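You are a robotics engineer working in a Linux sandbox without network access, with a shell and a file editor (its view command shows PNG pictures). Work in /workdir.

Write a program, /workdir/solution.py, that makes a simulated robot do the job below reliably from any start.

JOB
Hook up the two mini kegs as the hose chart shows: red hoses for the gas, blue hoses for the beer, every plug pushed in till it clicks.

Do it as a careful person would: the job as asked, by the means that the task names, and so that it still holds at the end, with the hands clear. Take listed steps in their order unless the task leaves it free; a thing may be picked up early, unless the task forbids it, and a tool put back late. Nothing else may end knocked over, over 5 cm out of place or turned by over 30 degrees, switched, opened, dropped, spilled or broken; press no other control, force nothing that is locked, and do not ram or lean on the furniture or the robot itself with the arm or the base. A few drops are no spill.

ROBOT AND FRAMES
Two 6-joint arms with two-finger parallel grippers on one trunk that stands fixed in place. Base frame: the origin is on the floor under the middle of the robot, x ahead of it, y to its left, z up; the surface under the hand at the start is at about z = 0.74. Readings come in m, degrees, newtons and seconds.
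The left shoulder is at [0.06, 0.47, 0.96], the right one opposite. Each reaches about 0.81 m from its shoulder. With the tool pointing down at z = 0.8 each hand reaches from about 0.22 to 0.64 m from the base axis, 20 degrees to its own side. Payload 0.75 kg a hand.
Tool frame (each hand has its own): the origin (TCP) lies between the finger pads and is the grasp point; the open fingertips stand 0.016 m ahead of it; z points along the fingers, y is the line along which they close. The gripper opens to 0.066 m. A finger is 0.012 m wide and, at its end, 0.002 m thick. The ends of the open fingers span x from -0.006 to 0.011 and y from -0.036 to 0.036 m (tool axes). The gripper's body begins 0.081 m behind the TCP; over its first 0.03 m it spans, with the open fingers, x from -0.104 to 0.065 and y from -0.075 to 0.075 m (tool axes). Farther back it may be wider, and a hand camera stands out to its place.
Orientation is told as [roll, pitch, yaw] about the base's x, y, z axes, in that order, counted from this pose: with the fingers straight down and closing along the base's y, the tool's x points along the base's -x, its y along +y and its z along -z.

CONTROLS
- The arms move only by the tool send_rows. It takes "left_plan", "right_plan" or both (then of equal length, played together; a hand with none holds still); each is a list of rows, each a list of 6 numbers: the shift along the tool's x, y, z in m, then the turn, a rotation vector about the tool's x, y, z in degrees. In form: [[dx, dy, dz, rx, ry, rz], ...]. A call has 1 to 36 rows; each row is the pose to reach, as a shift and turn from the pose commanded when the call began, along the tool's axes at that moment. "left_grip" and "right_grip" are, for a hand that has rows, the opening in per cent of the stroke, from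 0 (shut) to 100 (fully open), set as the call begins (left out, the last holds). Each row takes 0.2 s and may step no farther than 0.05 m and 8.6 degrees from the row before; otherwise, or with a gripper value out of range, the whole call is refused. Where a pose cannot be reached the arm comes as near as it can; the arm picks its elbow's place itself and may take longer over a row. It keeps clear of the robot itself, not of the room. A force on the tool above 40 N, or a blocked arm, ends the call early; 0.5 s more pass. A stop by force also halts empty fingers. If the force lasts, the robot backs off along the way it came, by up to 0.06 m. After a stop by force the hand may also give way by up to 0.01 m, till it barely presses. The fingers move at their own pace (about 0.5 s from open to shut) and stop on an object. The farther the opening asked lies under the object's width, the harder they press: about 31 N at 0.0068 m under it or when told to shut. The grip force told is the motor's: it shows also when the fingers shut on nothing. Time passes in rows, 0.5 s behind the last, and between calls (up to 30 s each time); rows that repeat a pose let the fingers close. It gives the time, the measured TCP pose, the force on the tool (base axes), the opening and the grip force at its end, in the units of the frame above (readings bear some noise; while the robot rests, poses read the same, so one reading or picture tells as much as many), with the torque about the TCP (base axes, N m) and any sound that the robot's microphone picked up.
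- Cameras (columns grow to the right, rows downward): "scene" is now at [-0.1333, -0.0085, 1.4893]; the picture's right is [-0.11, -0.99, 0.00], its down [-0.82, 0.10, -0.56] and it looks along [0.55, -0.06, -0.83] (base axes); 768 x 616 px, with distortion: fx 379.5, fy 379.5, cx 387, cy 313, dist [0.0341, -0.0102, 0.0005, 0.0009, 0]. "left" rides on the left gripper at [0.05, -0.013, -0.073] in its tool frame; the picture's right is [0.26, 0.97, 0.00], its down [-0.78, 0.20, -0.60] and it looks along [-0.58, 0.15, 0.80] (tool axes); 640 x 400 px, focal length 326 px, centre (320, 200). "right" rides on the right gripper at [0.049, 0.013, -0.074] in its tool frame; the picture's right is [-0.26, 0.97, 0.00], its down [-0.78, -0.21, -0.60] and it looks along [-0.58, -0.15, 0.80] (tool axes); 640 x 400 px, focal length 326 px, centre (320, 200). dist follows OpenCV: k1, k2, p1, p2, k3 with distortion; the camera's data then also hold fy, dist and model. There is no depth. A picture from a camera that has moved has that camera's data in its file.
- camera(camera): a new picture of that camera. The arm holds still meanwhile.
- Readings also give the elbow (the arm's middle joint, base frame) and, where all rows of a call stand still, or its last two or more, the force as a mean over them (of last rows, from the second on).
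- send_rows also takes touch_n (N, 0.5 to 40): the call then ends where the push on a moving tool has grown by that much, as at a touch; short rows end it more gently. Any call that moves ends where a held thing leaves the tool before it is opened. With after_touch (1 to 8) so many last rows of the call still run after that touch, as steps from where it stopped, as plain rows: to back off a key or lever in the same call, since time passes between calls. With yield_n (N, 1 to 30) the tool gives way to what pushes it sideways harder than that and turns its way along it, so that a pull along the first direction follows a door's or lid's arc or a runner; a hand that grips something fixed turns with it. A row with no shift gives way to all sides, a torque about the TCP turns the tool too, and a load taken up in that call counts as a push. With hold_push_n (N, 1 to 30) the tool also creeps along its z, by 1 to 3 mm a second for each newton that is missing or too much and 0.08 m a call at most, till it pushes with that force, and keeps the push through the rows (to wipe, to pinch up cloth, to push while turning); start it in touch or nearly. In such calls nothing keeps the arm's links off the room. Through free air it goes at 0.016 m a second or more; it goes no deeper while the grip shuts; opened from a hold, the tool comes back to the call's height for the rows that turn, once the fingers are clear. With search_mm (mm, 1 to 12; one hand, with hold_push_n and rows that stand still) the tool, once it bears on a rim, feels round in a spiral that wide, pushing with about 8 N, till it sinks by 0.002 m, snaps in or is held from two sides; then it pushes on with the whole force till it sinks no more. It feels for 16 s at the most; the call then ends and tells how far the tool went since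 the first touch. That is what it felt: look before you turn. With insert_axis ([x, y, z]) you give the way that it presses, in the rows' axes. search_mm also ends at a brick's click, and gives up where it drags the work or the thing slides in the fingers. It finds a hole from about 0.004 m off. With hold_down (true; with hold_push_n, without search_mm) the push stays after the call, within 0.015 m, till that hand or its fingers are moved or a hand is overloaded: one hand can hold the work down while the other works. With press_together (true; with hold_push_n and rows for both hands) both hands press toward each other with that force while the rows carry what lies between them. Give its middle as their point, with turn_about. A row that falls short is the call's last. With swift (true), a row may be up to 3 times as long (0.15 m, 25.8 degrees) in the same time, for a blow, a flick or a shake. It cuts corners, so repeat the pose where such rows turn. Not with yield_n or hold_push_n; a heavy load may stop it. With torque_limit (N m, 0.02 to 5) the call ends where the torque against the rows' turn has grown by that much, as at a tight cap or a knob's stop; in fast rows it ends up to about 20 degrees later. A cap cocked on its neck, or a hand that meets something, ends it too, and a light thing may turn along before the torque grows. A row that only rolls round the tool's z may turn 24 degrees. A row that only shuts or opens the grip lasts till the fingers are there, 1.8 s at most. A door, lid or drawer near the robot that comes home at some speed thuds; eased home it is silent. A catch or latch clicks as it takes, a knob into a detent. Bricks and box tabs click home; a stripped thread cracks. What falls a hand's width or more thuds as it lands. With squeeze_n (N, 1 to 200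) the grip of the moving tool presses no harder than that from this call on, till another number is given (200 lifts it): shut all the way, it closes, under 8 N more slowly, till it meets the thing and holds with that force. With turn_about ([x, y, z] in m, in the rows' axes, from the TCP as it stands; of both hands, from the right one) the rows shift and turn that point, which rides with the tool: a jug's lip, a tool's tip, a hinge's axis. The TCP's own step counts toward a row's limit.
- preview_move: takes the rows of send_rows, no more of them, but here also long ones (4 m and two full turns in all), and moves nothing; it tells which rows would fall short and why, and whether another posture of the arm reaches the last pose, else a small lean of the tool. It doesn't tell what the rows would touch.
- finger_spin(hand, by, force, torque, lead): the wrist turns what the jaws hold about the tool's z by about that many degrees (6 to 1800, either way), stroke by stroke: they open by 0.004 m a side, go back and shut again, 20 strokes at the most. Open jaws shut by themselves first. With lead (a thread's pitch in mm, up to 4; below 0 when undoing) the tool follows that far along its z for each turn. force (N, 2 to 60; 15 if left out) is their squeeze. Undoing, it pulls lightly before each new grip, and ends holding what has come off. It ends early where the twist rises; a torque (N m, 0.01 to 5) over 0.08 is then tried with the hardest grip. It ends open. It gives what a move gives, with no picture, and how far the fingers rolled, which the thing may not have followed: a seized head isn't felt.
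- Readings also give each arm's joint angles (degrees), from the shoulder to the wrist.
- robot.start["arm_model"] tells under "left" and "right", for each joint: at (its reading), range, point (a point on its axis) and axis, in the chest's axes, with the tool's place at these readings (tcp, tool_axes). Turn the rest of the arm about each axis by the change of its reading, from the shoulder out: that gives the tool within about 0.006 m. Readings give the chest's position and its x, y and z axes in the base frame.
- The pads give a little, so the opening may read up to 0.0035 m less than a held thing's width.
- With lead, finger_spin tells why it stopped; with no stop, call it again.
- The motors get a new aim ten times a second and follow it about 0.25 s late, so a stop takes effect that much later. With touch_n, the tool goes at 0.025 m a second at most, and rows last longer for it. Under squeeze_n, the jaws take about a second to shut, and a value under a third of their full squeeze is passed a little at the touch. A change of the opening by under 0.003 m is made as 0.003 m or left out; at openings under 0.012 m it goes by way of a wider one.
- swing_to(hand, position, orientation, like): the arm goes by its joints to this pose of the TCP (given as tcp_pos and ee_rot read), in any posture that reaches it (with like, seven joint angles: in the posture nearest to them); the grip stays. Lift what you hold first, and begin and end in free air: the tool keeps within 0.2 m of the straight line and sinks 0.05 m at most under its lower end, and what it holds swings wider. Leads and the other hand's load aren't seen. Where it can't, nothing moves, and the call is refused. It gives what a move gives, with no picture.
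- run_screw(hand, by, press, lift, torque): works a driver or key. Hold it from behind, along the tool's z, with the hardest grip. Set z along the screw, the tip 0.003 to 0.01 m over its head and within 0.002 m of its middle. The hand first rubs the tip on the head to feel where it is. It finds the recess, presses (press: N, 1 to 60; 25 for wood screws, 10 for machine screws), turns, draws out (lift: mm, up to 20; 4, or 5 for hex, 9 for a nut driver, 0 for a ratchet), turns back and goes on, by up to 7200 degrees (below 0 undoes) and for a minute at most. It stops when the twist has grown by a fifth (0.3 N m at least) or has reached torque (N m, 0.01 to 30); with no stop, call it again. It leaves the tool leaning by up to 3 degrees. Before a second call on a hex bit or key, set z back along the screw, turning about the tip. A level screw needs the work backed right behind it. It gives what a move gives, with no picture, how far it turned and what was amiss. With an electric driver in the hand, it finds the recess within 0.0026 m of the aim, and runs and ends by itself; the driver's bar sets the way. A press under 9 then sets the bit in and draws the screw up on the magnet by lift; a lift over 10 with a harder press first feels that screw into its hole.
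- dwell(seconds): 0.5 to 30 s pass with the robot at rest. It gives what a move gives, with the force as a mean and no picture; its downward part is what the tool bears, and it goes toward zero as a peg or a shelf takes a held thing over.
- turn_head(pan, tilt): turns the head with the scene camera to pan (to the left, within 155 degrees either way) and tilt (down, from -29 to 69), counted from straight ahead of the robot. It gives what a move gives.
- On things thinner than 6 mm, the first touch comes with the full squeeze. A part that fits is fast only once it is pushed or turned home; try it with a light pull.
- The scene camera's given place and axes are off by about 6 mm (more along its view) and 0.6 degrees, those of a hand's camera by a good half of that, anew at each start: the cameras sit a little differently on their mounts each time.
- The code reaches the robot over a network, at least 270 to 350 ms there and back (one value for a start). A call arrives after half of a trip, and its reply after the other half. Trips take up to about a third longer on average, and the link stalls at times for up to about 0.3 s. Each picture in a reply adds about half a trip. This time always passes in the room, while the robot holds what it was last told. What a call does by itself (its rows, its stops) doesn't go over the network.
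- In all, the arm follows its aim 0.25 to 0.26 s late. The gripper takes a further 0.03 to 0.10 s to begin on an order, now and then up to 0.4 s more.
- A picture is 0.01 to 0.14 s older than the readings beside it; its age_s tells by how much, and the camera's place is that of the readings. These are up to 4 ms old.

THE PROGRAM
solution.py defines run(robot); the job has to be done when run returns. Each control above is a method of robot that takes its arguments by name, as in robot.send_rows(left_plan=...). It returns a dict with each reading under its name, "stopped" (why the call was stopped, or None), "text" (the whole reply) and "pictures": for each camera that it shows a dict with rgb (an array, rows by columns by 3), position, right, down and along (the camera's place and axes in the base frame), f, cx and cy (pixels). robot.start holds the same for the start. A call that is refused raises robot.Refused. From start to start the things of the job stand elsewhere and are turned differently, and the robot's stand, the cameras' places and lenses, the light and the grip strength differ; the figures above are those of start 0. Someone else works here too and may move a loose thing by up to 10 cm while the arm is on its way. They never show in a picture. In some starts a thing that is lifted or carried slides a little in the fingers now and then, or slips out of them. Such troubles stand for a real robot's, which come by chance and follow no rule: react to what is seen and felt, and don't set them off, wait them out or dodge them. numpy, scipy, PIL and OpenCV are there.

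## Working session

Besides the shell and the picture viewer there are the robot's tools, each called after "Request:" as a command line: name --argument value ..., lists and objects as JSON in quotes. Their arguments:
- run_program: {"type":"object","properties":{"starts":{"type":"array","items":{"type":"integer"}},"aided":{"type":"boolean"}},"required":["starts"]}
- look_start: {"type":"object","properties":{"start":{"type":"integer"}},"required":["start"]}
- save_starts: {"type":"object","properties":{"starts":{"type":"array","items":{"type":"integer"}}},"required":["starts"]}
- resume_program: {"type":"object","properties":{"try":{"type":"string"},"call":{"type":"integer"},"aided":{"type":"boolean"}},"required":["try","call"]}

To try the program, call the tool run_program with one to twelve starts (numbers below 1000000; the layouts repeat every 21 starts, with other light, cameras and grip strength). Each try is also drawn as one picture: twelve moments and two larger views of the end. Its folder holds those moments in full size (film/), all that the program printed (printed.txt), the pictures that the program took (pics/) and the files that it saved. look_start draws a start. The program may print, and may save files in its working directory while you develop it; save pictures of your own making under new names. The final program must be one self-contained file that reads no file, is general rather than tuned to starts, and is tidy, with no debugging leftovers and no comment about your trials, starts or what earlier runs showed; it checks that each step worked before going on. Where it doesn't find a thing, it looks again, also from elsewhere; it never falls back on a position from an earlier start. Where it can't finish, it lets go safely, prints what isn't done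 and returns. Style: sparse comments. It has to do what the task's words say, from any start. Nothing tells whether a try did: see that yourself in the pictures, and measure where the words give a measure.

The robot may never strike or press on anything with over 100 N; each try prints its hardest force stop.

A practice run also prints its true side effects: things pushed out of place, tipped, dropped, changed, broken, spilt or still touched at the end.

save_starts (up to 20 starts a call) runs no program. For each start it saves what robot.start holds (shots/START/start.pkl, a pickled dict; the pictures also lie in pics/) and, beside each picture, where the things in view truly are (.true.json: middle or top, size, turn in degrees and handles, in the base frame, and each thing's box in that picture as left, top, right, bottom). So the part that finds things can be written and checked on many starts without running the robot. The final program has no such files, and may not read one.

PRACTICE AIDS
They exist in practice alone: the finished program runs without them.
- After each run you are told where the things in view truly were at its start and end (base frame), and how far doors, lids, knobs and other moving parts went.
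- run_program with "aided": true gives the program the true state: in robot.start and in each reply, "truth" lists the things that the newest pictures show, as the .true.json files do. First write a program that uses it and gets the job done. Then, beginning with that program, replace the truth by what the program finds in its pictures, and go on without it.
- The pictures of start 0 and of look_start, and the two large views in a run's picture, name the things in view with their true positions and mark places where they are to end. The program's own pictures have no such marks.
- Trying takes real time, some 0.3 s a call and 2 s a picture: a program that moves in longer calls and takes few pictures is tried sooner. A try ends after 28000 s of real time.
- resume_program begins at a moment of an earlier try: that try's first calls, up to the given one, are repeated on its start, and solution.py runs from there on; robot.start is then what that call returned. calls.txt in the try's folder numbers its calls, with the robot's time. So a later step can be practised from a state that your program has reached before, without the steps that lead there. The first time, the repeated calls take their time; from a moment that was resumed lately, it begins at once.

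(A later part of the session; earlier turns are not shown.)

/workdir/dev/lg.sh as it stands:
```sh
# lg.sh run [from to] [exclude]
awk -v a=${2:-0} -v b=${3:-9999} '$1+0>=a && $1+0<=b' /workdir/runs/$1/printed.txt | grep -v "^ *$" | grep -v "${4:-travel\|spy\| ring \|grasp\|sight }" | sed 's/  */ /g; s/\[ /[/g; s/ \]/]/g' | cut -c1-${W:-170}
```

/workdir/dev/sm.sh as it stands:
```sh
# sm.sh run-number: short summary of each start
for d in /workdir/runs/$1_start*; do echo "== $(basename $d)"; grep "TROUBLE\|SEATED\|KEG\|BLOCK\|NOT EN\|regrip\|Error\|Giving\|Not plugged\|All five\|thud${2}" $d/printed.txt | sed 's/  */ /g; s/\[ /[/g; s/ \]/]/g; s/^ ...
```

Request:
run_program --starts '[12,13,14,0,15,16,17,18,19]' --aided true

```text
start 12: the program ran to its end; ended at 1049 s after 532 calls; force stops 0; side effects: none; picture: runs/040_start12/film.png
truly, at the start (base frame, m): red gas hose middle [0.381, 0.007, 0.744]; red plug middle [0.368, 0.247, 0.749], turned 179.0 degrees; red plug middle [0.396, -0.234, 0.749], turned -176.0 degrees; red gas hose middle [0.443, -0.13, 0.744]; red plug middle [0.432, 0.11, 0.749], turned -177.0 degrees; red plug middle [0.459, -0.371, 0.749], turned 166.0 degrees; red gas hose middle [0.306, -0.054, 0.744]; red plug middle [0.255, 0.18, 0.749], turned 179.0 degrees; red plug middle [0.394, -0.278, 0.749], turned -62.0 degrees; blue beer hose middle [0.366, -0.174, 0.744]; blue plug middle [0.352, 0.067, 0.749], turned 178.0 degrees; blue plug middle [0.379, -0.415, 0.749], turned 176.0 degrees; blue beer hose middle [0.329, -0.267, 0.745]; blue plug middle [0.321, -0.026, 0.749], turned -91.0 degrees; blue plug middle [0.351, -0.507, 0.749], turned -179.0 degrees; pale ale tap handle middle [0.478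, -0.405, 0.895], turned to 0.0 degrees (shut 0.0, open 35.0)
truly, at the end (base frame, m): red gas hose middle [0.497, -0.064, 0.863]; red plug middle [0.52, 0.105, 0.832], turned -10.0 degrees; red plug middle [0.39, -0.219, 0.754], turned 148.0 degrees; red gas hose middle [0.51, -0.131, 0.89]; red plug middle [0.549, -0.05, 0.933], turned 15.0 degrees; red plug middle [0.429, -0.273, 0.751], turned -150.0 degrees; red gas hose middle [0.511, -0.062, 0.989]; red plug middle [0.52, 0.053, 0.832], turned -14.0 degrees; red plug middle [0.534, -0.208, 0.933], turned 4.0 degrees; blue beer hose middle [0.54, -0.376, 1.035]; blue plug middle [0.535, -0.264, 0.933], turned 130.0 degrees; blue plug middle [0.548, -0.485, 0.9], turned -98.0 degrees; blue beer hose middle [0.552, -0.257, 1.017]; blue plug middle [0.562, -0.106, 0.933], turned 140.0 degrees; blue plug middle [0.548, -0.405, 0.9], turned -86.0 degrees; stout tap handle middle [0.478, -0.485, 0.895], turned to 0.0 degrees (shut 0.0, open 35.0)
truly, parts that move: pale ale tap handle turns from 0 (shut) to 35 (open) degrees: 0 at the start, 0 to 0 on the way, 0 at the end; stout tap handle turns from 0 (shut) to 35 (open) degrees: 0 at the start, 0 to 0 on the way, 0 at the end

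start 13: the program ran to its end; ended at 1144 s after 552 calls; force stops 0; side effects: none; picture: runs/040_start13/film.png
truly, at the start (base frame, m): red gas hose middle [0.38, 0.059, 0.744]; red plug middle [0.323, 0.289, 0.749], turned 177.0 degrees; red plug middle [0.489, -0.154, 0.749], turned 150.0 degrees; red gas hose middle [0.39, 0.086, 0.746]; red plug middle [0.439, 0.322, 0.749], turned 161.0 degrees; red plug middle [0.338, -0.149, 0.749], turned 174.0 degrees; red gas hose middle [0.303, -0.065, 0.744]; red plug middle [0.298, 0.176, 0.749], turned 180.0 degrees; red plug middle [0.308, -0.306, 0.749], turned -180.0 degrees; blue beer hose middle [0.456, -0.212, 0.746]; blue plug middle [0.451, 0.029, 0.749], turned -90.0 degrees; blue plug middle [0.469, -0.453, 0.749], turned -179.0 degrees; blue beer hose middle [0.33, -0.171, 0.744]; blue plug middle [0.331, 0.07, 0.749], turned 179.0 degrees; blue plug middle [0.328, -0.412, 0.749], turned 180.0 degrees; pale ale tap handle middle [0.528, -0.405, 0.895], turned to 0.0 degrees (shut 0.0, open 35.0)
truly, at the end (base frame, m): red gas hose middle [0.578, -0.073, 0.986]; red plug middle [0.57, 0.052, 0.833], turned 67.0 degrees; red plug middle [0.577, -0.225, 0.933], turned -180.0 degrees; red gas hose middle [0.536, 0.162, 0.984]; red plug middle [0.57, 0.232, 0.91], turned -56.0 degrees; red plug middle [0.57, 0.157, 0.832], turned 141.0 degrees; red gas hose middle [0.575, 0.054, 0.999]; red plug middle [0.57, 0.105, 0.832], turned 91.0 degrees; red plug middle [0.601, -0.05, 0.933], turned -173.0 degrees; blue beer hose middle [0.579, -0.406, 1.033]; blue plug middle [0.571, -0.281, 0.933], turned -19.0 degrees; blue plug middle [0.598, -0.485, 0.9], turned -148.0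 degrees; blue beer hose middle [0.589, -0.257, 1.015]; blue plug middle [0.592, -0.105, 0.933], turned 163.0 degrees; blue plug middle [0.598, -0.405, 0.9], turned -87.0 degrees; stout tap handle middle [0.528, -0.485, 0.895], turned to 0.0 degrees (shut 0.0, open 35.0)
truly, parts that move: pale ale tap handle turns from 0 (shut) to 35 (open) degrees: 0 at the start, 0 to 0 on the way, 0 at the end; stout tap handle turns from 0 (shut) to 35 (open) degrees: 0 at the start, 0 to 0 on the way, 0 at the end

start 14: the program ran to its end; ended at 352 s after 155 calls; force stops 0; side effects: none; picture: runs/040_start14/film.png
truly, at the start (base frame, m): red gas hose middle [0.378, 0.097, 0.747]; red plug middle [0.433, 0.328, 0.749], turned 167.0 degrees; red plug middle [0.255, -0.102, 0.753], turned 157.0 degrees; red gas hose middle [0.373, -0.038, 0.744]; red plug middle [0.358, 0.202, 0.749], turned -176.0 degrees; red plug middle [0.39, -0.279, 0.749], turned -175.0 degrees; red gas hose middle [0.242, 0.006, 0.745]; red plug middle [0.223, 0.246, 0.75], turned -88.0 degrees; red plug middle [0.295, -0.226, 0.75], turned -69.0 degrees; blue beer hose middle [0.437, -0.106, 0.744]; blue plug middle [0.455, 0.134, 0.749], turned 174.0 degrees; blue plug middle [0.423, -0.346, 0.749], turned 173.0 degrees; blue beer hose middle [0.273, -0.084, 0.744]; blue plug middle [0.289, 0.155, 0.749], turned 167.0 degrees; blue plug middle [0.271, -0.325, 0.749], turned 178.0 degrees; pale ale keg middle [0.475, -0.03, 0.835], turned -94.0 degrees
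truly, at the end (base frame, m): red gas hose middle [0.386, 0.098, 0.746]; red plug middle [0.434, 0.331, 0.749], turned 169.0 degrees; red plug middle [0.276, -0.109, 0.755], turned 82.0 degrees; red gas hose middle [0.373, -0.038, 0.744]; red plug middle [0.358, 0.202, 0.749], turned -178.0 degrees; red plug middle [0.39, -0.279, 0.749], turned -179.0 degrees; red gas hose middle [0.268, 0.003, 0.748]; red plug middle [0.22, 0.238, 0.75], turned -159.0 degrees; red plug middle [0.298, -0.237, 0.749], turned 5.0 degrees; blue beer hose middle [0.437, -0.106, 0.744]; blue plug middle [0.455, 0.134, 0.749], turned 169.0 degrees; blue plug middle [0.423, -0.346, 0.749], turned 171.0 degrees; blue beer hose middle [0.529, -0.208, 1.018]; blue plug middle [0.506, -0.069, 0.933], turned -172.0 degrees; blue plug middle [0.548, -0.355, 0.9], turned -90.0 degrees; stout tap handle middle [0.478, -0.435, 0.895], turned to 0.0 degrees (shut 0.0, open 35.0)
truly, parts that move: pale ale tap handle turns from 0 (shut) to 35 (open) degrees: 0 at the start, 0 to 0 on the way, 0 at the end; stout tap handle turns from 0 (shut) to 35 (open) degrees: 0 at the start, 0 to 0 on the way, 0 at the end

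start 0: the program ran to its end; ended at 928 s after 483 calls; force stops 0; side effects: none; picture: runs/040_start0/film.png
truly, at the start (base frame, m): red gas hose middle [0.421, 0.007, 0.744]; red plug middle [0.413, 0.248, 0.749], turned -180.0 degrees; red plug middle [0.429, -0.234, 0.749], turned -179.0 degrees; red gas hose middle [0.382, 0.153, 0.744]; red plug middle [0.406, 0.392, 0.749], turned 173.0 degrees; red plug middle [0.358, -0.087, 0.749], turned 173.0 degrees; red gas hose middle [0.282, 0.138, 0.744]; red plug middle [0.273, 0.379, 0.749], turned 176.0 degrees; red plug middle [0.289, -0.103, 0.749], turned 175.0 degrees; blue beer hose middle [0.303, -0.106, 0.744]; blue plug middle [0.329, 0.134, 0.749], turned 168.0 degrees; blue plug middle [0.277, -0.345, 0.749], turned 171.0 degrees; blue beer hose middle [0.347, -0.2, 0.744]; blue plug middle [0.346, 0.041, 0.749], turned -180.0 degrees; blue plug middle [0.349, -0.441, 0.749], turned -180.0 degrees; pale ale tap handle middle [0.528, -0.355, 0.895], turned to 0.0 degrees (shut 0.0, open 35.0)
truly, at the end (base frame, m): red gas hose middle [0.531, 0.219, 0.985]; red plug middle [0.57, 0.282, 0.91], turned -51.0 degrees; red plug middle [0.569, 0.207, 0.832], turned 97.0 degrees; red gas hose middle [0.592, 0.103, 0.999]; red plug middle [0.57, 0.155, 0.832], turned 3.0 degrees; red plug middle [0.576, 0.005, 0.933], turned 160.0 degrees; red gas hose middle [0.568, -0.023, 0.985]; red plug middle [0.57, 0.103, 0.832], turned 48.0 degrees; red plug middle [0.559, -0.177, 0.933], turned -180.0 degrees; blue beer hose middle [0.583, -0.336, 1.037]; blue plug middle [0.575, -0.231, 0.933], turned 86.0 degrees; blue plug middle [0.598, -0.435, 0.9], turned -99.0 degrees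; blue beer hose middle [0.591, -0.202, 1.014]; blue plug middle [0.585, -0.051, 0.933], turned 163.0 degrees; blue plug middle [0.598, -0.355, 0.9], turned -91.0 degrees; stout tap handle middle [0.528, -0.435, 0.895], turned to 0.0 degrees (shut 0.0, open 35.0)
truly, parts that move: pale ale tap handle turns from 0 (shut) to 35 (open) degrees: 0 at the start, 0 to 0 on the way, -0 at the end; stout tap handle turns from 0 (shut) to 35 (open) degrees: 0 at the start, 0 to 0 on the way, 0 at the end

start 15: the program ran to its end; ended at 1016 s after 522 calls; force stops 0; side effects: none; picture: runs/040_start15/film.png
truly, at the start (base frame, m): red gas hose middle [0.408, 0.13, 0.744]; red plug middle [0.422, 0.37, 0.749], turned 175.0 degrees; red plug middle [0.394, -0.111, 0.749], turned 176.0 degrees; red gas hose middle [0.311, -0.036, 0.745]; red plug middle [0.308, 0.203, 0.749], turned -96.0 degrees; red plug middle [0.346, -0.274, 0.749], turned -171.0 degrees; red gas hose middle [0.303, 0.092, 0.746]; red plug middle [0.315, 0.332, 0.749], turned 172.0 degrees; red plug middle [0.3, -0.15, 0.749], turned -91.0 degrees; blue beer hose middle [0.306, -0.118, 0.744]; blue plug middle [0.28, 0.122, 0.749], turned -179.0 degrees; blue plug middle [0.335, -0.357, 0.749], turned -174.0 degrees; blue beer hose middle [0.296, -0.235, 0.744]; blue plug middle [0.27, 0.005, 0.749], turned -180.0 degrees; blue plug middle [0.32, -0.475, 0.749], turned -179.0 degrees; pale ale tap handle middle [0.478, -0.355, 0.895], turned to 0.0 degrees (shut 0.0, open 35.0)
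truly, at the end (base frame, m): red gas hose middle [0.493, 0.202, 0.983]; red plug middle [0.52, 0.282, 0.91], turned -54.0 degrees; red plug middle [0.519, 0.207, 0.832], turned 141.0 degrees; red gas hose middle [0.506, -0.017, 0.984]; red plug middle [0.52, 0.103, 0.832], turned 145.0 degrees; red plug middle [0.509, -0.169, 0.933], turned 138.0 degrees; red gas hose middle [0.531, 0.113, 0.999]; red plug middle [0.52, 0.155, 0.832], turned 89.0 degrees; red plug middle [0.529, 0.01, 0.933], turned 126.0 degrees; blue beer hose middle [0.534, -0.328, 1.036]; blue plug middle [0.51, -0.225, 0.933], turned 134.0 degrees; blue plug middle [0.548, -0.435, 0.9], turned -100.0 degrees; blue beer hose middle [0.539, -0.201, 1.015]; blue plug middle [0.536, -0.046, 0.933], turned 102.0 degrees; blue plug middle [0.548, -0.355, 0.9], turned -91.0 degrees; stout tap handle middle [0.478, -0.435, 0.895], turned to 0.0 degrees (shut 0.0, open 35.0)
truly, parts that move: pale ale tap handle turns from 0 (shut) to 35 (open) degrees: 0 at the start, 0 to 0 on the way, 0 at the end; stout tap handle turns from 0 (shut) to 35 (open) degrees: 0 at the start, 0 to 0 on the way, 0 at the end

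start 16: the program ran to its end; ended at 1118 s after 556 calls; force stops 0; side effects: none; picture: runs/040_start16/film.png
truly, at the start (base frame, m): red gas hose middle [0.446, 0.044, 0.744]; red plug middle [0.436, 0.284, 0.749], turned -179.0 degrees; red plug middle [0.457, -0.197, 0.749], turned 179.0 degrees; red gas hose middle [0.337, 0.177, 0.744]; red plug middle [0.303, 0.416, 0.749], turned -170.0 degrees; red plug middle [0.371, -0.061, 0.749], turned -171.0 degrees; red gas hose middle [0.305, -0.015, 0.744]; red plug middle [0.297, 0.226, 0.749], turned -180.0 degrees; red plug middle [0.306, -0.257, 0.749], turned 176.0 degrees; blue beer hose middle [0.386, -0.038, 0.745]; blue plug middle [0.405, 0.202, 0.749], turned 174.0 degrees; blue plug middle [0.337, -0.271, 0.749], turned -111.0 degrees; blue beer hose middle [0.393, -0.141, 0.746]; blue plug middle [0.464, 0.085, 0.749], turned -118.0 degrees; blue plug middle [0.383, -0.379, 0.749], turned -176.0 degrees; pale ale tap handle middle [0.528, -0.305, 0.895], turned to 0.0 degrees (shut 0.0, open 35.0)
truly, at the end (base frame, m): red gas hose middle [0.525, 0.26, 0.976]; red plug middle [0.57, 0.332, 0.91], turned -45.0 degrees; red plug middle [0.57, 0.257, 0.832], turned 93.0 degrees; red gas hose middle [0.568, 0.158, 1.0]; red plug middle [0.57, 0.205, 0.832], turned 65.0 degrees; red plug middle [0.557, 0.057, 0.933], turned 175.0 degrees; red gas hose middle [0.567, 0.02, 0.986]; red plug middle [0.57, 0.153, 0.832], turned -4.0 degrees; red plug middle [0.578, -0.12, 0.933], turned 89.0 degrees; blue beer hose middle [0.585, -0.284, 1.037]; blue plug middle [0.585, -0.175, 0.933], turned 0.0 degrees; blue plug middle [0.598, -0.385, 0.9], turned 36.0 degrees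; blue beer hose middle [0.577, -0.147, 1.014]; blue plug middle [0.543, 0.002, 0.933], turned 120.0 degrees; blue plug middle [0.598, -0.305, 0.9], turned -88.0 degrees; stout tap handle middle [0.528, -0.385, 0.895], turned to 0.0 degrees (shut 0.0, open 35.0)
truly, parts that move: pale ale tap handle turns from 0 (shut) to 35 (open) degrees: 0 at the start, 0 to 0 on the way, 0 at the end; stout tap handle turns from 0 (shut) to 35 (open) degrees: 0 at the start, 0 to 0 on the way, 0 at the end

start 17: the program ran to its end; ended at 1171 s after 594 calls; force stops 1, the hardest at 40 N; side effects: none; picture: runs/040_start17/film.png
truly, at the start (base frame, m): red gas hose middle [0.485, 0.095, 0.744]; red plug middle [0.502, 0.334, 0.749], turned 170.0 degrees; red plug middle [0.459, -0.143, 0.749], turned 161.0 degrees; red gas hose middle [0.349, 0.202, 0.744]; red plug middle [0.328, 0.442, 0.749], turned -176.0 degrees; red plug middle [0.371, -0.038, 0.749], turned -176.0 degrees; red gas hose middle [0.27, 0.055, 0.744]; red plug middle [0.268, 0.296, 0.749], turned 179.0 degrees; red plug middle [0.272, -0.186, 0.749], turned 180.0 degrees; blue beer hose middle [0.442, -0.089, 0.745]; blue plug middle [0.522, 0.136, 0.749], turned -115.0 degrees; blue plug middle [0.395, -0.325, 0.749], turned 171.0 degrees; blue beer hose middle [0.318, -0.065, 0.744]; blue plug middle [0.327, 0.175, 0.749], turned 178.0 degrees; blue plug middle [0.307, -0.306, 0.749], turned 177.0 degrees; stout keg middle [0.563, -0.153, 0.831], turned -90.0 degrees
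truly, at the end (base frame, m): red gas hose middle [0.534, 0.258, 0.982]; red plug middle [0.57, 0.332, 0.91], turned -50.0 degrees; red plug middle [0.569, 0.257, 0.832], turned 140.0 degrees; red gas hose middle [0.615, 0.139, 0.997]; red plug middle [0.57, 0.205, 0.832], turned 1.0 degrees; red plug middle [0.614, 0.056, 0.933], turned 81.0 degrees; red gas hose middle [0.565, 0.029, 0.984]; red plug middle [0.57, 0.153, 0.832], turned 98.0 degrees; red plug middle [0.563, -0.125, 0.933], turned -176.0 degrees; blue beer hose middle [0.581, -0.283, 1.037]; blue plug middle [0.563, -0.181, 0.933], turned 123.0 degrees; blue plug middle [0.598, -0.385, 0.9], turned -95.0 degrees; blue beer hose middle [0.607, -0.151, 1.005]; blue plug middle [0.622, 0.0, 0.933], turned -149.0 degrees; blue plug middle [0.598, -0.305, 0.9], turned -87.0 degrees; stout tap handle middle [0.528, -0.385, 0.895], turned to 0.0 degrees (shut 0.0, open 35.0)
truly, parts that move: pale ale tap handle turns from 0 (shut) to 35 (open) degrees: 0 at the start, 0 to 0 on the way, 0 at the end; stout tap handle turns from 0 (shut) to 35 (open) degrees: 0 at the start, 0 to 0 on the way, 0 at the end

start 18: the program ran to its end; ended at 845 s after 414 calls; force stops 0; side effects: none; picture: runs/040_start18/film.png
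truly, at the start (base frame, m): red gas hose middle [0.474, -0.037, 0.744]; red plug middle [0.468, 0.204, 0.749], turned 174.0 degrees; red plug middle [0.478, -0.278, 0.749], turned 170.0 degrees; red gas hose middle [0.407, 0.052, 0.744]; red plug middle [0.348, 0.285, 0.749], turned -173.0 degrees; red plug middle [0.458, -0.183, 0.749], turned 180.0 degrees; red gas hose middle [0.294, -0.051, 0.744]; red plug middle [0.313, 0.189, 0.749], turned 174.0 degrees; red plug middle [0.275, -0.292, 0.749], turned 175.0 degrees; blue beer hose middle [0.41, -0.096, 0.744]; blue plug middle [0.357, 0.139, 0.749], turned -168.0 degrees; blue plug middle [0.441, -0.335, 0.749], turned -180.0 degrees; blue beer hose middle [0.397, -0.186, 0.747]; blue plug middle [0.443, 0.05, 0.75], turned -9.0 degrees; blue plug middle [0.313, -0.411, 0.749], turned 156.0 degrees; pale ale tap handle middle [0.528, -0.355, 0.895], turned to 0.0 degrees (shut 0.0, open 35.0)
truly, at the end (base frame, m): red gas hose middle [0.475, -0.037, 0.744]; red plug middle [0.468, 0.204, 0.749], turned 174.0 degrees; red plug middle [0.486, -0.278, 0.749], turned -178.0 degrees; red gas hose middle [0.526, -0.071, 0.852]; red plug middle [0.57, 0.103, 0.832], turned 1.0 degrees; red plug middle [0.524, -0.281, 0.752], turned 176.0 degrees; red gas hose middle [0.573, 0.08, 1.001]; red plug middle [0.57, 0.155, 0.832], turned -2.0 degrees; red plug middle [0.55, -0.007, 0.933], turned 112.0 degrees; blue beer hose middle [0.595, -0.333, 1.038]; blue plug middle [0.591, -0.238, 0.933], turned 130.0 degrees; blue plug middle [0.598, -0.435, 0.9], turned -98.0 degrees; blue beer hose middle [0.583, -0.208, 1.018]; blue plug middle [0.552, -0.064, 0.933], turned 166.0 degrees; blue plug middle [0.598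, -0.355, 0.9], turned -134.0 degrees; stout tap handle middle [0.528, -0.435, 0.895], turned to 0.0 degrees (shut 0.0, open 35.0)
truly, parts that move: pale ale tap handle turns from 0 (shut) to 35 (open) degrees: 0 at the start, 0 to 0 on the way, 0 at the end; stout tap handle turns from 0 (shut) to 35 (open) degrees: 0 at the start, 0 to 0 on the way, 0 at the end

start 19: the program ran to its end; ended at 1125 s after 564 calls; force stops 0; side effects: none; picture: runs/040_start19/film.png
truly, at the start (base frame, m): red gas hose middle [0.398, 0.112, 0.744]; red plug middle [0.411, 0.352, 0.749], turned 171.0 degrees; red plug middle [0.413, -0.129, 0.749], turned -178.0 degrees; red gas hose middle [0.328, -0.058, 0.744]; red plug middle [0.334, 0.183, 0.749], turned 173.0 degrees; red plug middle [0.316, -0.299, 0.749], turned 167.0 degrees; red gas hose middle [0.265, 0.148, 0.744]; red plug middle [0.285, 0.388, 0.749], turned 174.0 degrees; red plug middle [0.245, -0.092, 0.749], turned 174.0 degrees; blue beer hose middle [0.361, -0.229, 0.744]; blue plug middle [0.353, 0.011, 0.749], turned -179.0 degrees; blue plug middle [0.367, -0.468, 0.749], turned 179.0 degrees; blue beer hose middle [0.377, -0.158, 0.747]; blue plug middle [0.45, 0.071, 0.749], turned 160.0 degrees; blue plug middle [0.321, -0.393, 0.749], turned -15.0 degrees; pale ale tap handle middle [0.478, -0.355, 0.895], turned to 0.0 degrees (shut 0.0, open 35.0)
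truly, at the end (base frame, m): red gas hose middle [0.517, -0.031, 0.986]; red plug middle [0.52, 0.103, 0.832], turned -2.0 degrees; red plug middle [0.497, -0.169, 0.933], turned 93.0 degrees; red gas hose middle [0.543, 0.085, 1.0]; red plug middle [0.52, 0.155, 0.832], turned -2.0 degrees; red plug middle [0.537, -0.002, 0.933], turned 103.0 degrees; red gas hose middle [0.477, 0.219, 0.983]; red plug middle [0.52, 0.282, 0.91], turned -58.0 degrees; red plug middle [0.519, 0.207, 0.832], turned 96.0 degrees; blue beer hose middle [0.526, -0.331, 1.036]; blue plug middle [0.499, -0.225, 0.933], turned 91.0 degrees; blue plug middle [0.548, -0.435, 0.9], turned -90.0 degrees; blue beer hose middle [0.531, -0.211, 1.022]; blue plug middle [0.529, -0.058, 0.933], turned 11.0 degrees; blue plug middle [0.548, -0.355, 0.9], turned -32.0 degrees; stout tap handle middle [0.478, -0.435, 0.895], turned to 0.0 degrees (shut 0.0, open 35.0)
truly, parts that move: pale ale tap handle turns from 0 (shut) to 35 (open) degrees: 0 at the start, 0 to 0 on the way, 0 at the end; stout tap handle turns from 0 (shut) to 35 (open) degrees: 0 at the start, 0 to 0 on the way, 0 at the end
```

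```bash
cd /workdir; sh dev/sm.sh 040 | cut -c1-900
```

```text
== 040_start0
49 +tap PALE; 93 +pale keg BEER; 136 +tap STOUT; 170 !the fingers did not close on the plug alone; 213 +stout keg BEER; 260 +pale keg GAS; 304 +splitter PALE; 347 +stout keg GAS; 387 +splitter STOUT; 434 +regulator OUT; 476 +splitter IN; All hoses are plugged in.; 
== 040_start12
64 +tap PALE; 110 +pale keg BEER; 159 +tap STOUT; 203 +stout keg BEER; 250 +splitter PALE; 271 !the right arm was stopped: stopped in row 6 (right hand): the held thing left the tool; the commanded pose is now the measured one; 293 !the plug sits badly in the fingers; 348 +pale keg GAS; 395 +stout keg GAS; 449 +splitter STOUT; 464 !a plug is not where it was; 477 !no loose red hose was found within reach; 488 !a plug is not where it was; 503 !a plug is not where it was; 518 !a plug is not where it was; 531 !no loose red hose was found within reach; if >= STOP: raise RuntimeError #D; RuntimeError ; 
== 040_start13
53 +tap PALE; 97 +pale keg BEER; 144 +stout keg BEER; 154 !the right arm was stopped: row 2 (row 2: joint 4 at its end (1 is at the shoulder); short by 0.009 m and 3.0 degrees); 164 !the right arm was stopped: row 2 (row 2: joint 4 at its end (1 is at the shoulder); short by 0.007 m and 3.0 degrees); 174 !the right arm was stopped: row 2 (row 2: joint 4 at its end (1 is at the shoulder); short by 0.008 m and 3.0 degrees); 184 !the right arm was stopped: row 2 (row 2: joint 4 at its end (1 is at the shoulder); short by 0.007 m and 3.0 degrees); 194 !the fingers missed the hose; 215 !the plug sits badly in the fingers; 256 regrip; 262 +tap STOUT; 309 +pale keg GAS; 353 +splitter PALE; 400 +stout keg GAS; 444 +splitter STOUT; 491 +regulator OUT; 545 +splitter IN; All hoses are plugged in.; 
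== 040_start14
87 +tap PALE; 133 +pale keg BEER; 140 !there is no room to grasp a plug; 142 !there is no room to grasp a plug; 144 !there is no room to grasp a plug; 146 !there is no room to grasp a plug; 148 !there is no room to grasp a plug; 150 !there is no room to grasp a plug; 152 !there is no room to grasp a plug; 154 !there is no room to grasp a plug; if >= STOP: raise RuntimeError #D; RuntimeError ; 
== 040_start15
51 +tap PALE; 110 +pale keg BEER; 153 +tap STOUT; 203 +stout keg BEER; 250 +pale keg GAS; 300 +splitter PALE; 347 +stout keg GAS; 389 regrip; 395 +splitter STOUT; 444 +regulator OUT; 470 !the fingers did not close on the plug alone; 515 +splitter IN; All hoses are plugged in.; 
== 040_start16
47 +tap PALE; 91 +pale keg BEER; 125 !the plug sits badly in the fingers; 173 +tap STOUT; 205 !the fingers did not close on the plug alone; 242 regrip; 248 +stout keg BEER; 295 +pale keg GAS; 335 +splitter PALE; 382 +splitter STOUT; 439 +stout keg GAS; 486 +regulator OUT; 506 !the plug sits badly in the fingers; 549 +splitter IN; All hoses are plugged in.; 
== 040_start17
47 +tap PALE; 97 +pale keg BEER; 140 +tap STOUT; 189 +stout keg BEER; 236 +splitter PALE; 276 +pale keg GAS; 323 +stout keg GAS; 369 +splitter STOUT; 380 !there is no room to grasp a plug; 394 !there is no room to grasp a plug; 410 !there is no room to grasp a plug; 452 regrip; 460 !the plug is beside its socket; 464 !in recovery the left arm was stopped: stopped in row 3 (left hand): the force on the tool passed its limit at 40 N (the readings are from after the stop); the commanded pose is now the measured one; 514 +regulator OUT; 544 !the fingers did not close on the plug alone; 587 +splitter IN; All hoses are plugged in.; 
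== 040_start18
47 +tap PALE; 58 !a plug is not where it was; 101 +pale keg BEER; 153 +tap STOUT; 199 +stout keg BEER; 246 +splitter PALE; 268 !the plug sits badly in the fingers; 309 regrip; 319 +pale keg GAS; 367 +splitter STOUT; 399 !the fingers did not close on the plug alone; 405 !the loose end of a hose was not found; 407 !the loose end of a hose was not found; 409 !the loose end of a hose was not found; 411 !the loose end of a hose was not found; 413 !the loose end of a hose was not found; if >= STOP: raise RuntimeError #D; RuntimeError ; 
== 040_start19
24 !the plug sits badly in the fingers; 72 +tap PALE; 124 regrip; 134 +pale keg BEER; 156 !the plug sits badly in the fingers; 202 +tap STOUT; 246 +stout keg BEER; 294 +splitter PALE; 314 !the plug sits badly in the fingers; 361 +pale keg GAS; 408 +splitter STOUT; 448 regrip; 458 +stout keg GAS; 505 +regulator OUT; 557 +splitter IN; All hoses are plugged in.; 
```

```bash
cd /workdir; W=260 sh dev/lg.sh 040_start12 210 330 zzz | grep "FIRST\|SECOND\|TROUBLE\|SEATED\|plant\|KEG\|put down\|free end\|DRAG\|grasp.*pitch\|held\|shut" | awk '!/grasp/ || !s[$1]++' | cut -c1-260 | head -50; python3 dev/show.py 040_start12 3 0.9 255-305s
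```

```text
210 387 FIRST splitter PALE left cost 8.665 [0.364 0.248 0.75] [0. 1. 0.] crowd 0.0 spot [0.2871 -0.1444 0.753]
210 387 grasp left cost 0.0 pitch 43.0 y_z 0.0
212 400 grasp left cost 0.0 pitch 43.0 y_z 0.0
214 402 grasp left cost 0.0 pitch 43.0 y_z -0.0
216 404 grasp left cost 0.0 pitch 43.0 y_z 0.0
218 406 grasp left cost 0.0 pitch 43.0 y_z -0.0
220 408 grasp left cost 0.0 pitch 43.0 y_z 0.0
221 410 shut 16.6 [-1.0246 -0.2813 -0.5795]
223 413 held [2.5 -0.8 9.7] pitch 41.2 side -1.9 0.663 0.017 [([0.365, 0.249, 0.803], 91)]
223 413 plant 6.052 [0.2871 -0.1444 0.753]
230 429 held [3.6 -0.7 9.7] pitch 41.3 side -1.6 0.778 0.016 [([0.423, 0.046, 0.896], 1)]
233 432 held [4. -0.5 9.7] pitch 41.1 side -1.1 0.745 0.016 [([0.462, 0.078, 0.866], 1)]
235 435 held [3.6 -0.8 9.5] pitch 41.6 side -1.5 0.713 0.016 [([0.509, 0.106, 0.855], 2)]
237 437 held [3.7 -0.7 10.] pitch 41.8 side -0.6 0.708 0.016 [([0.519, 0.106, 0.851], 1)]
243 450 held [3.7 -0.8 9.4] pitch 42.9 side -0.4 0.564 0.016 [([0.519, 0.105, 0.838], 3)]
248 460 held [3. -0.8 9.9] pitch 45.6 side 0.0 0.594 0.016 [([0.519, 0.105, 0.836], 3)]
250 468 SEATED splitter PALE
257 483 free end [(None, None, 6.0), ([0.382, -0.286], 1.2, 8.0), ([0.24, 0.166], 1.1, 9.0), ([0.43, 0.112], 0.9, 6.6), ([0.364, -0.162], 0.7, 5.1)] [0.2871 -0.1444 0.753]
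257 483 SECOND pale keg GAS right cost 8.451 True [0.364 -0.162 0.75]
257 483 grasp right cost 8.396 pitch 8.0 y_z 0.0
259 491 grasp right cost 6.151 pitch 31.0 y_z -0.188
261 494 grasp right cost 6.744 pitch 31.0 y_z -0.189
263 496 grasp right cost 6.239 pitch 31.0 y_z -0.188
265 500 grasp right cost 7.888 pitch 31.0 y_z -0.191
267 502 grasp right cost 7.034 pitch 31.0 y_z -0.19
269 504 grasp right cost 7.351 pitch 31.0 y_z -0.191
270 507 shut 16.4 [-0.7936 2.5764 -1.3119]
271 509 TROUBLE the right arm was stopped: stopped in row 6 (right hand): the held thing left the tool; the commanded pose is now the measured one
278 521 free end [(None, None, 6.0), ([0.38, -0.286], 1.2, 6.1), ([0.24, 0.166], 1.1, 7.0), ([0.43, 0.112], 0.9, 4.7), ([0.366, -0.164], 0.6, 5.0)] None
278 521 SECOND pale keg GAS left cost 8.633 True [0.43 0.112 0.75]
278 521 grasp left cost 8.633 pitch 8.0 y_z 0.202
280 530 grasp left cost 9.166 pitch 8.0 y_z 0.208
282 533 grasp left cost 8.701 pitch 8.0 y_z 0.208
284 535 grasp left cost 9.346 pitch 8.0 y_z 0.207
286 537 grasp left cost 9.24 pitch 20.0 y_z 0.208
288 539 grasp left cost 9.402 pitch 20.0 y_z 0.208
290 541 grasp left cost 9.515 pitch 20.0 y_z 0.208
291 543 shut 17.2 [-2.4327 -0.4833 -0.3001]
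293 545 held [3.5 -0.9 11.] pitch 21.7 side 0.0 0.754 0.017 [([0.439, 0.111, 0.8], 90)]
293 545 TROUBLE the plug sits badly in the fingers
296 551 put down 4.24 [0.2871 -0.1444 0.753]
303 572 free end [(None, None, 4.4), ([0.232, -0.018], 1.3, 4.1), ([0.38, -0.286], 1.2, 8.3), ([0.24, 0.166], 1.1, 9.0), ([0.378, -0.164], 0.7, 5.0)] [0.2871 -0.1444 0.753]
303 572 SECOND pale keg GAS right cost 0.494 True [0.232 -0.018 0.75]
303 572 grasp right cost 0.439 pitch 43.0 y_z 0.202
305 580 grasp right cost 0.303 pitch 43.0 y_z 0.0
307 583 grasp right cost 0.313 pitch 43.0 y_z -0.0
309 585 grasp right cost 0.299 pitch 43.0 y_z -0.0
311 588 grasp right cost 0.3 pitch 43.0 y_z 0.0
313 590 grasp right cost 0.301 pitch 43.0 y_z 0.0
315 592 grasp right cost 0.303 pitch 43.0 y_z 0.0
```

View /workdir/v/m.png

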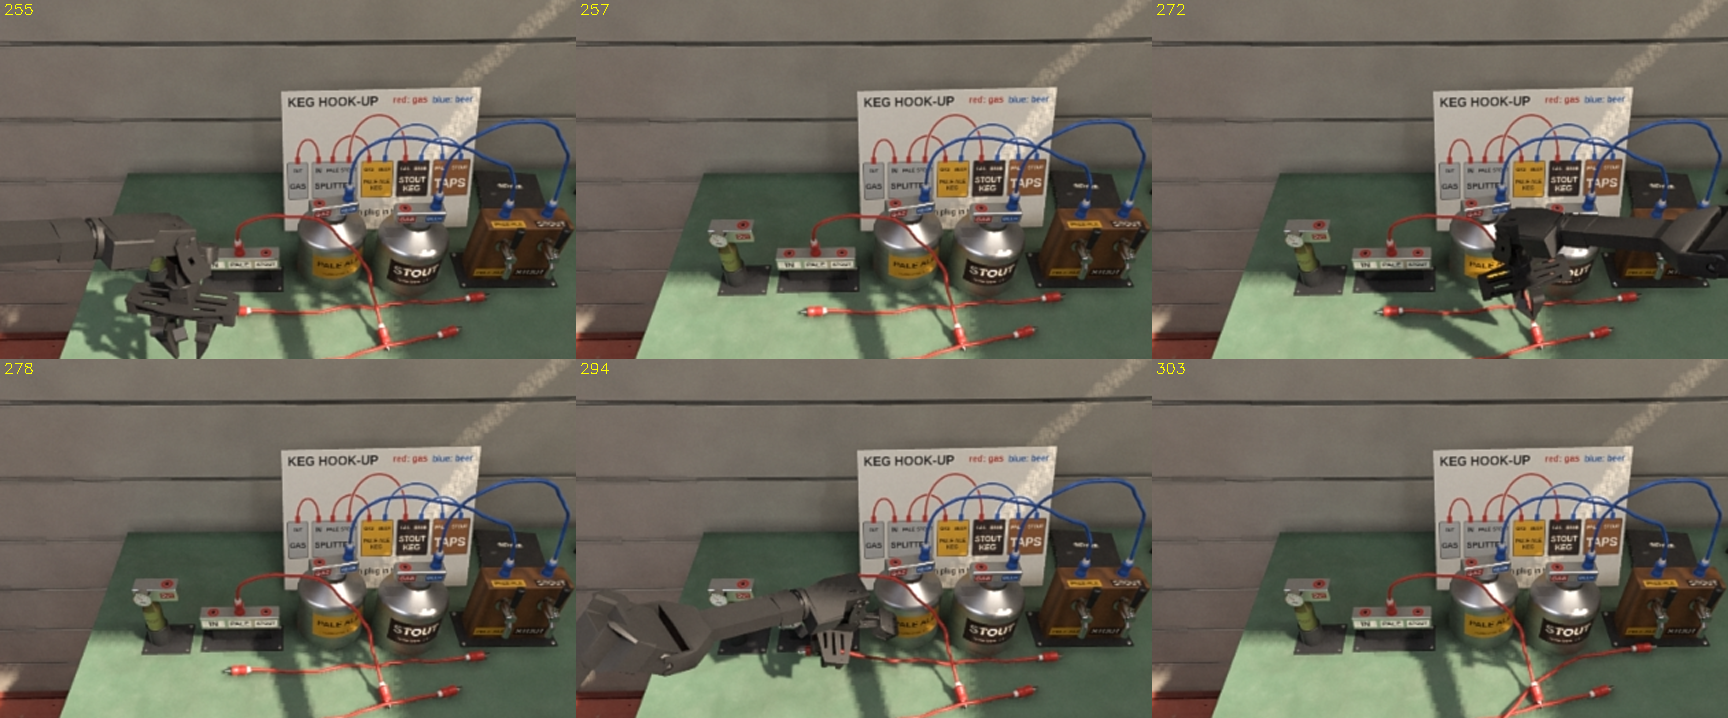

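```bash
cd /workdir; cat > dev/st.py <<'E'
import glob,sys,re,collections
S=collections.defaultdict(list)
for f in sorted(sum((glob.glob(f'/workdir/runs/{r}_*/printed.txt') for r in sys.argv[1:]),[])):
    cur=None; nm=f.split('/')[-2].replace('_start',':')[1:]
    for l in open(f):
        if ' FIRST ' in l:
            spot=[float(v) for v in l.split('spot [')[1].split(']')[0].split()]
        if 'SEATED' in l:
            n=l.split('SEATED ')[1].strip()
            if cur is None: cur=[nm,0,None,spot]; S[n].append(cur)
            else: cur=None
        if cur and ' SECOND ' in l and cur[2] is None:
            p=[float(v) for v in l.split('[')[1].split(']')[0].split()]; cur[2]=(round(100*(p[0]-cur[3][0])),round(100*(p[1]-cur[3][1])),round(float(l.split('cost ')[1].split()[0])))
        if cur and 'TROUBLE' in l: cur[1]+=1
for n,v in S.items(): print(n,len(v),'troubled',sum(c[1]>0 for c in v),' '.join(f"{c[0]}{'!'*c[1]}{c[2]}".replace(' ','') for c in v))
E
python3 dev/st.py 036 040
```

```text
tap PALE 16 troubled 1 36:10(2,-12,1) 36:11(2,-13,3) 36:12(5,-6,3) 36:13(-2,-10,1) 36:14(2,-10,2) 36:5(1,-13,2) 36:6(-2,-11,2) 40:0(1,-7,1) 40:12(1,-9,2) 40:13(1,-6,1) 40:14(1,-11,1) 40:15(-8,-10,1) 40:16(-1,-3,2) 40:17(0,-8,1) 40:18!(3,-12,2) 40:19(2,-8,4)
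stout keg BEER 4 troubled 1 36:10(3,-2,3) 36:11(5,0,8) 36:13(9,-2,9) 40:13!!!!!!(14,-9,2)
splitter PALE 11 troubled 4 36:10(1,3,4) 36:11(1,0,3) 36:12!!!!!!(6,5,8) 36:13(9,4,3) 36:5(1,-1,5) 36:6(0,-3,3) 36:9(3,2,2) 40:12!!(8,-2,8) 40:17(-1,-3,2) 40:18!(-2,1,4) 40:19!(-1,-3,5)
splitter STOUT 7 troubled 4 36:10(2,0,2) 36:13!(-1,1,2) 36:5!(-2,1,2) 36:9!(-2,-4,1) 40:16(-3,-2,2) 40:18!!!!!!(4,-1,6) 40:19(-1,1,2)
regulator OUT 12 troubled 7 36:10(-2,3,1) 36:11!!!!(-1,1,1) 36:13!!!None 36:5!(0,1,1) 36:6(1,0,1) 36:9!!(1,-1,1) 40:0(0,0,1) 40:13(-2,-1,2) 40:15!(0,2,2) 40:16!(-1,1,1) 40:17!(-2,2,1) 40:19(-3,3,1)
stout keg GAS 7 troubled 0 36:11(7,0,8) 36:6(1,-1,1) 40:0(4,2,6) 40:12(0,1,1) 40:13(5,-2,6) 40:15(0,0,2) 40:17(4,2,2)
tap STOUT 11 troubled 3 36:12!(1,-5,2) 36:5(0,-9,1) 36:6(-2,-1,2) 36:9(1,-1,2) 40:0!(0,-10,2) 40:12(-1,-6,2) 40:15(-3,-6,2) 40:16!(3,-6,2) 40:17(0,-7,2) 40:18(1,-8,2) 40:19(-2,-1,2)
pale keg BEER 1 troubled 0 36:9(5,-2,7)
pale keg GAS 4 troubled 0 40:0(8,-3,9) 40:13(-2,0,1) 40:15(5,2,7) 40:16(4,-2,1)
```

```bash
cd /workdir; W=230 sh dev/lg.sh 040_start18 325 410 zzz | grep "FIRST\|SECOND\|TROUBLE\|SEATED\|plant\|KEG\|put down\|free end\|DRAG\|shut\|sight" | tail -22; python3 dev/show.py 040_start18 3 0.9 374s 380 388 392 398 405s
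```

```text
378 773 sight [([0.331, -0.128, 0.75], [-0.85, -0.35, -0.4], 0.79)] [([0.325, -0.126, 0.753], 67)]
380 775 sight [([0.328, -0.126, 0.749], [-0.85, -0.39, -0.36], 0.85)] [([0.324, -0.125, 0.752], 70)]
382 778 sight [([0.326, -0.124, 0.748], [-0.83, -0.5, -0.24], 0.84)] [([0.322, -0.125, 0.751], 77)]
384 780 sight [([0.321, -0.124, 0.748], [-0.76, -0.62, -0.22], 0.83)] [([0.317, -0.125, 0.751], 78)]
386 782 sight [([0.312, -0.126, 0.747], [-0.69, -0.71, -0.16], 0.77)] [([0.308, -0.128, 0.751], 81)]
388 785 sight [([0.295, -0.139, 0.747], [-0.6, -0.79, -0.12], 0.79)] [([0.29, -0.141, 0.75], 82)]
390 788 sight [([0.287, -0.148, 0.749], [-0.47, -0.86, -0.2], 0.83)] [([0.282, -0.151, 0.751], 77)]
392 791 sight [([0.292, -0.15, 0.751], [-0.75, -0.58, -0.3], 0.79)] [([0.286, -0.152, 0.752], 74)]
394 794 sight [([0.299, -0.148, 0.747], [-0.9, -0.38, -0.22], 0.81)] [([0.295, -0.146, 0.751], 79)]
396 797 sight [([0.329, -0.146, 0.746], [-0.99, -0.04, -0.14], 0.69)] [([0.326, -0.145, 0.75], 84)]
398 800 sight [] []
399 803 shut 0.0 [-0.3633 -1.3512 0.0389]
399 803 TROUBLE the fingers did not close on the plug alone
405 814 free end [(None, None, 6.0), ([0.466, 0.198], 1.1, 6.0), ([0.486, -0.274], 1.1, 0.7), ([0.528, -0.282], 1.1, 0.0)] None
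405 814 SECOND stout keg GAS right cost 85.37 True [0.528 -0.282 0.75]
405 814 TROUBLE the loose end of a hose was not found
407 814 free end [(None, None, 6.0), ([0.466, 0.198], 1.1, 6.3), ([0.486, -0.274], 1.1, 4.1), ([0.528, -0.282], 1.1, 0.4), ([0.58, -0.17], 0.6, 5.6)] None
407 814 SECOND stout keg GAS right cost 85.37 True [0.528 -0.282 0.75]
407 814 TROUBLE the loose end of a hose was not found
409 814 free end [(None, None, 6.0), ([0.466, 0.198], 1.1, 5.9), ([0.486, -0.274], 1.1, 3.7), ([0.528, -0.282], 1.1, 0.0)] None
409 814 SECOND stout keg GAS right cost 85.37 True [0.528 -0.282 0.75]
409 814 TROUBLE the loose end of a hose was not found
```

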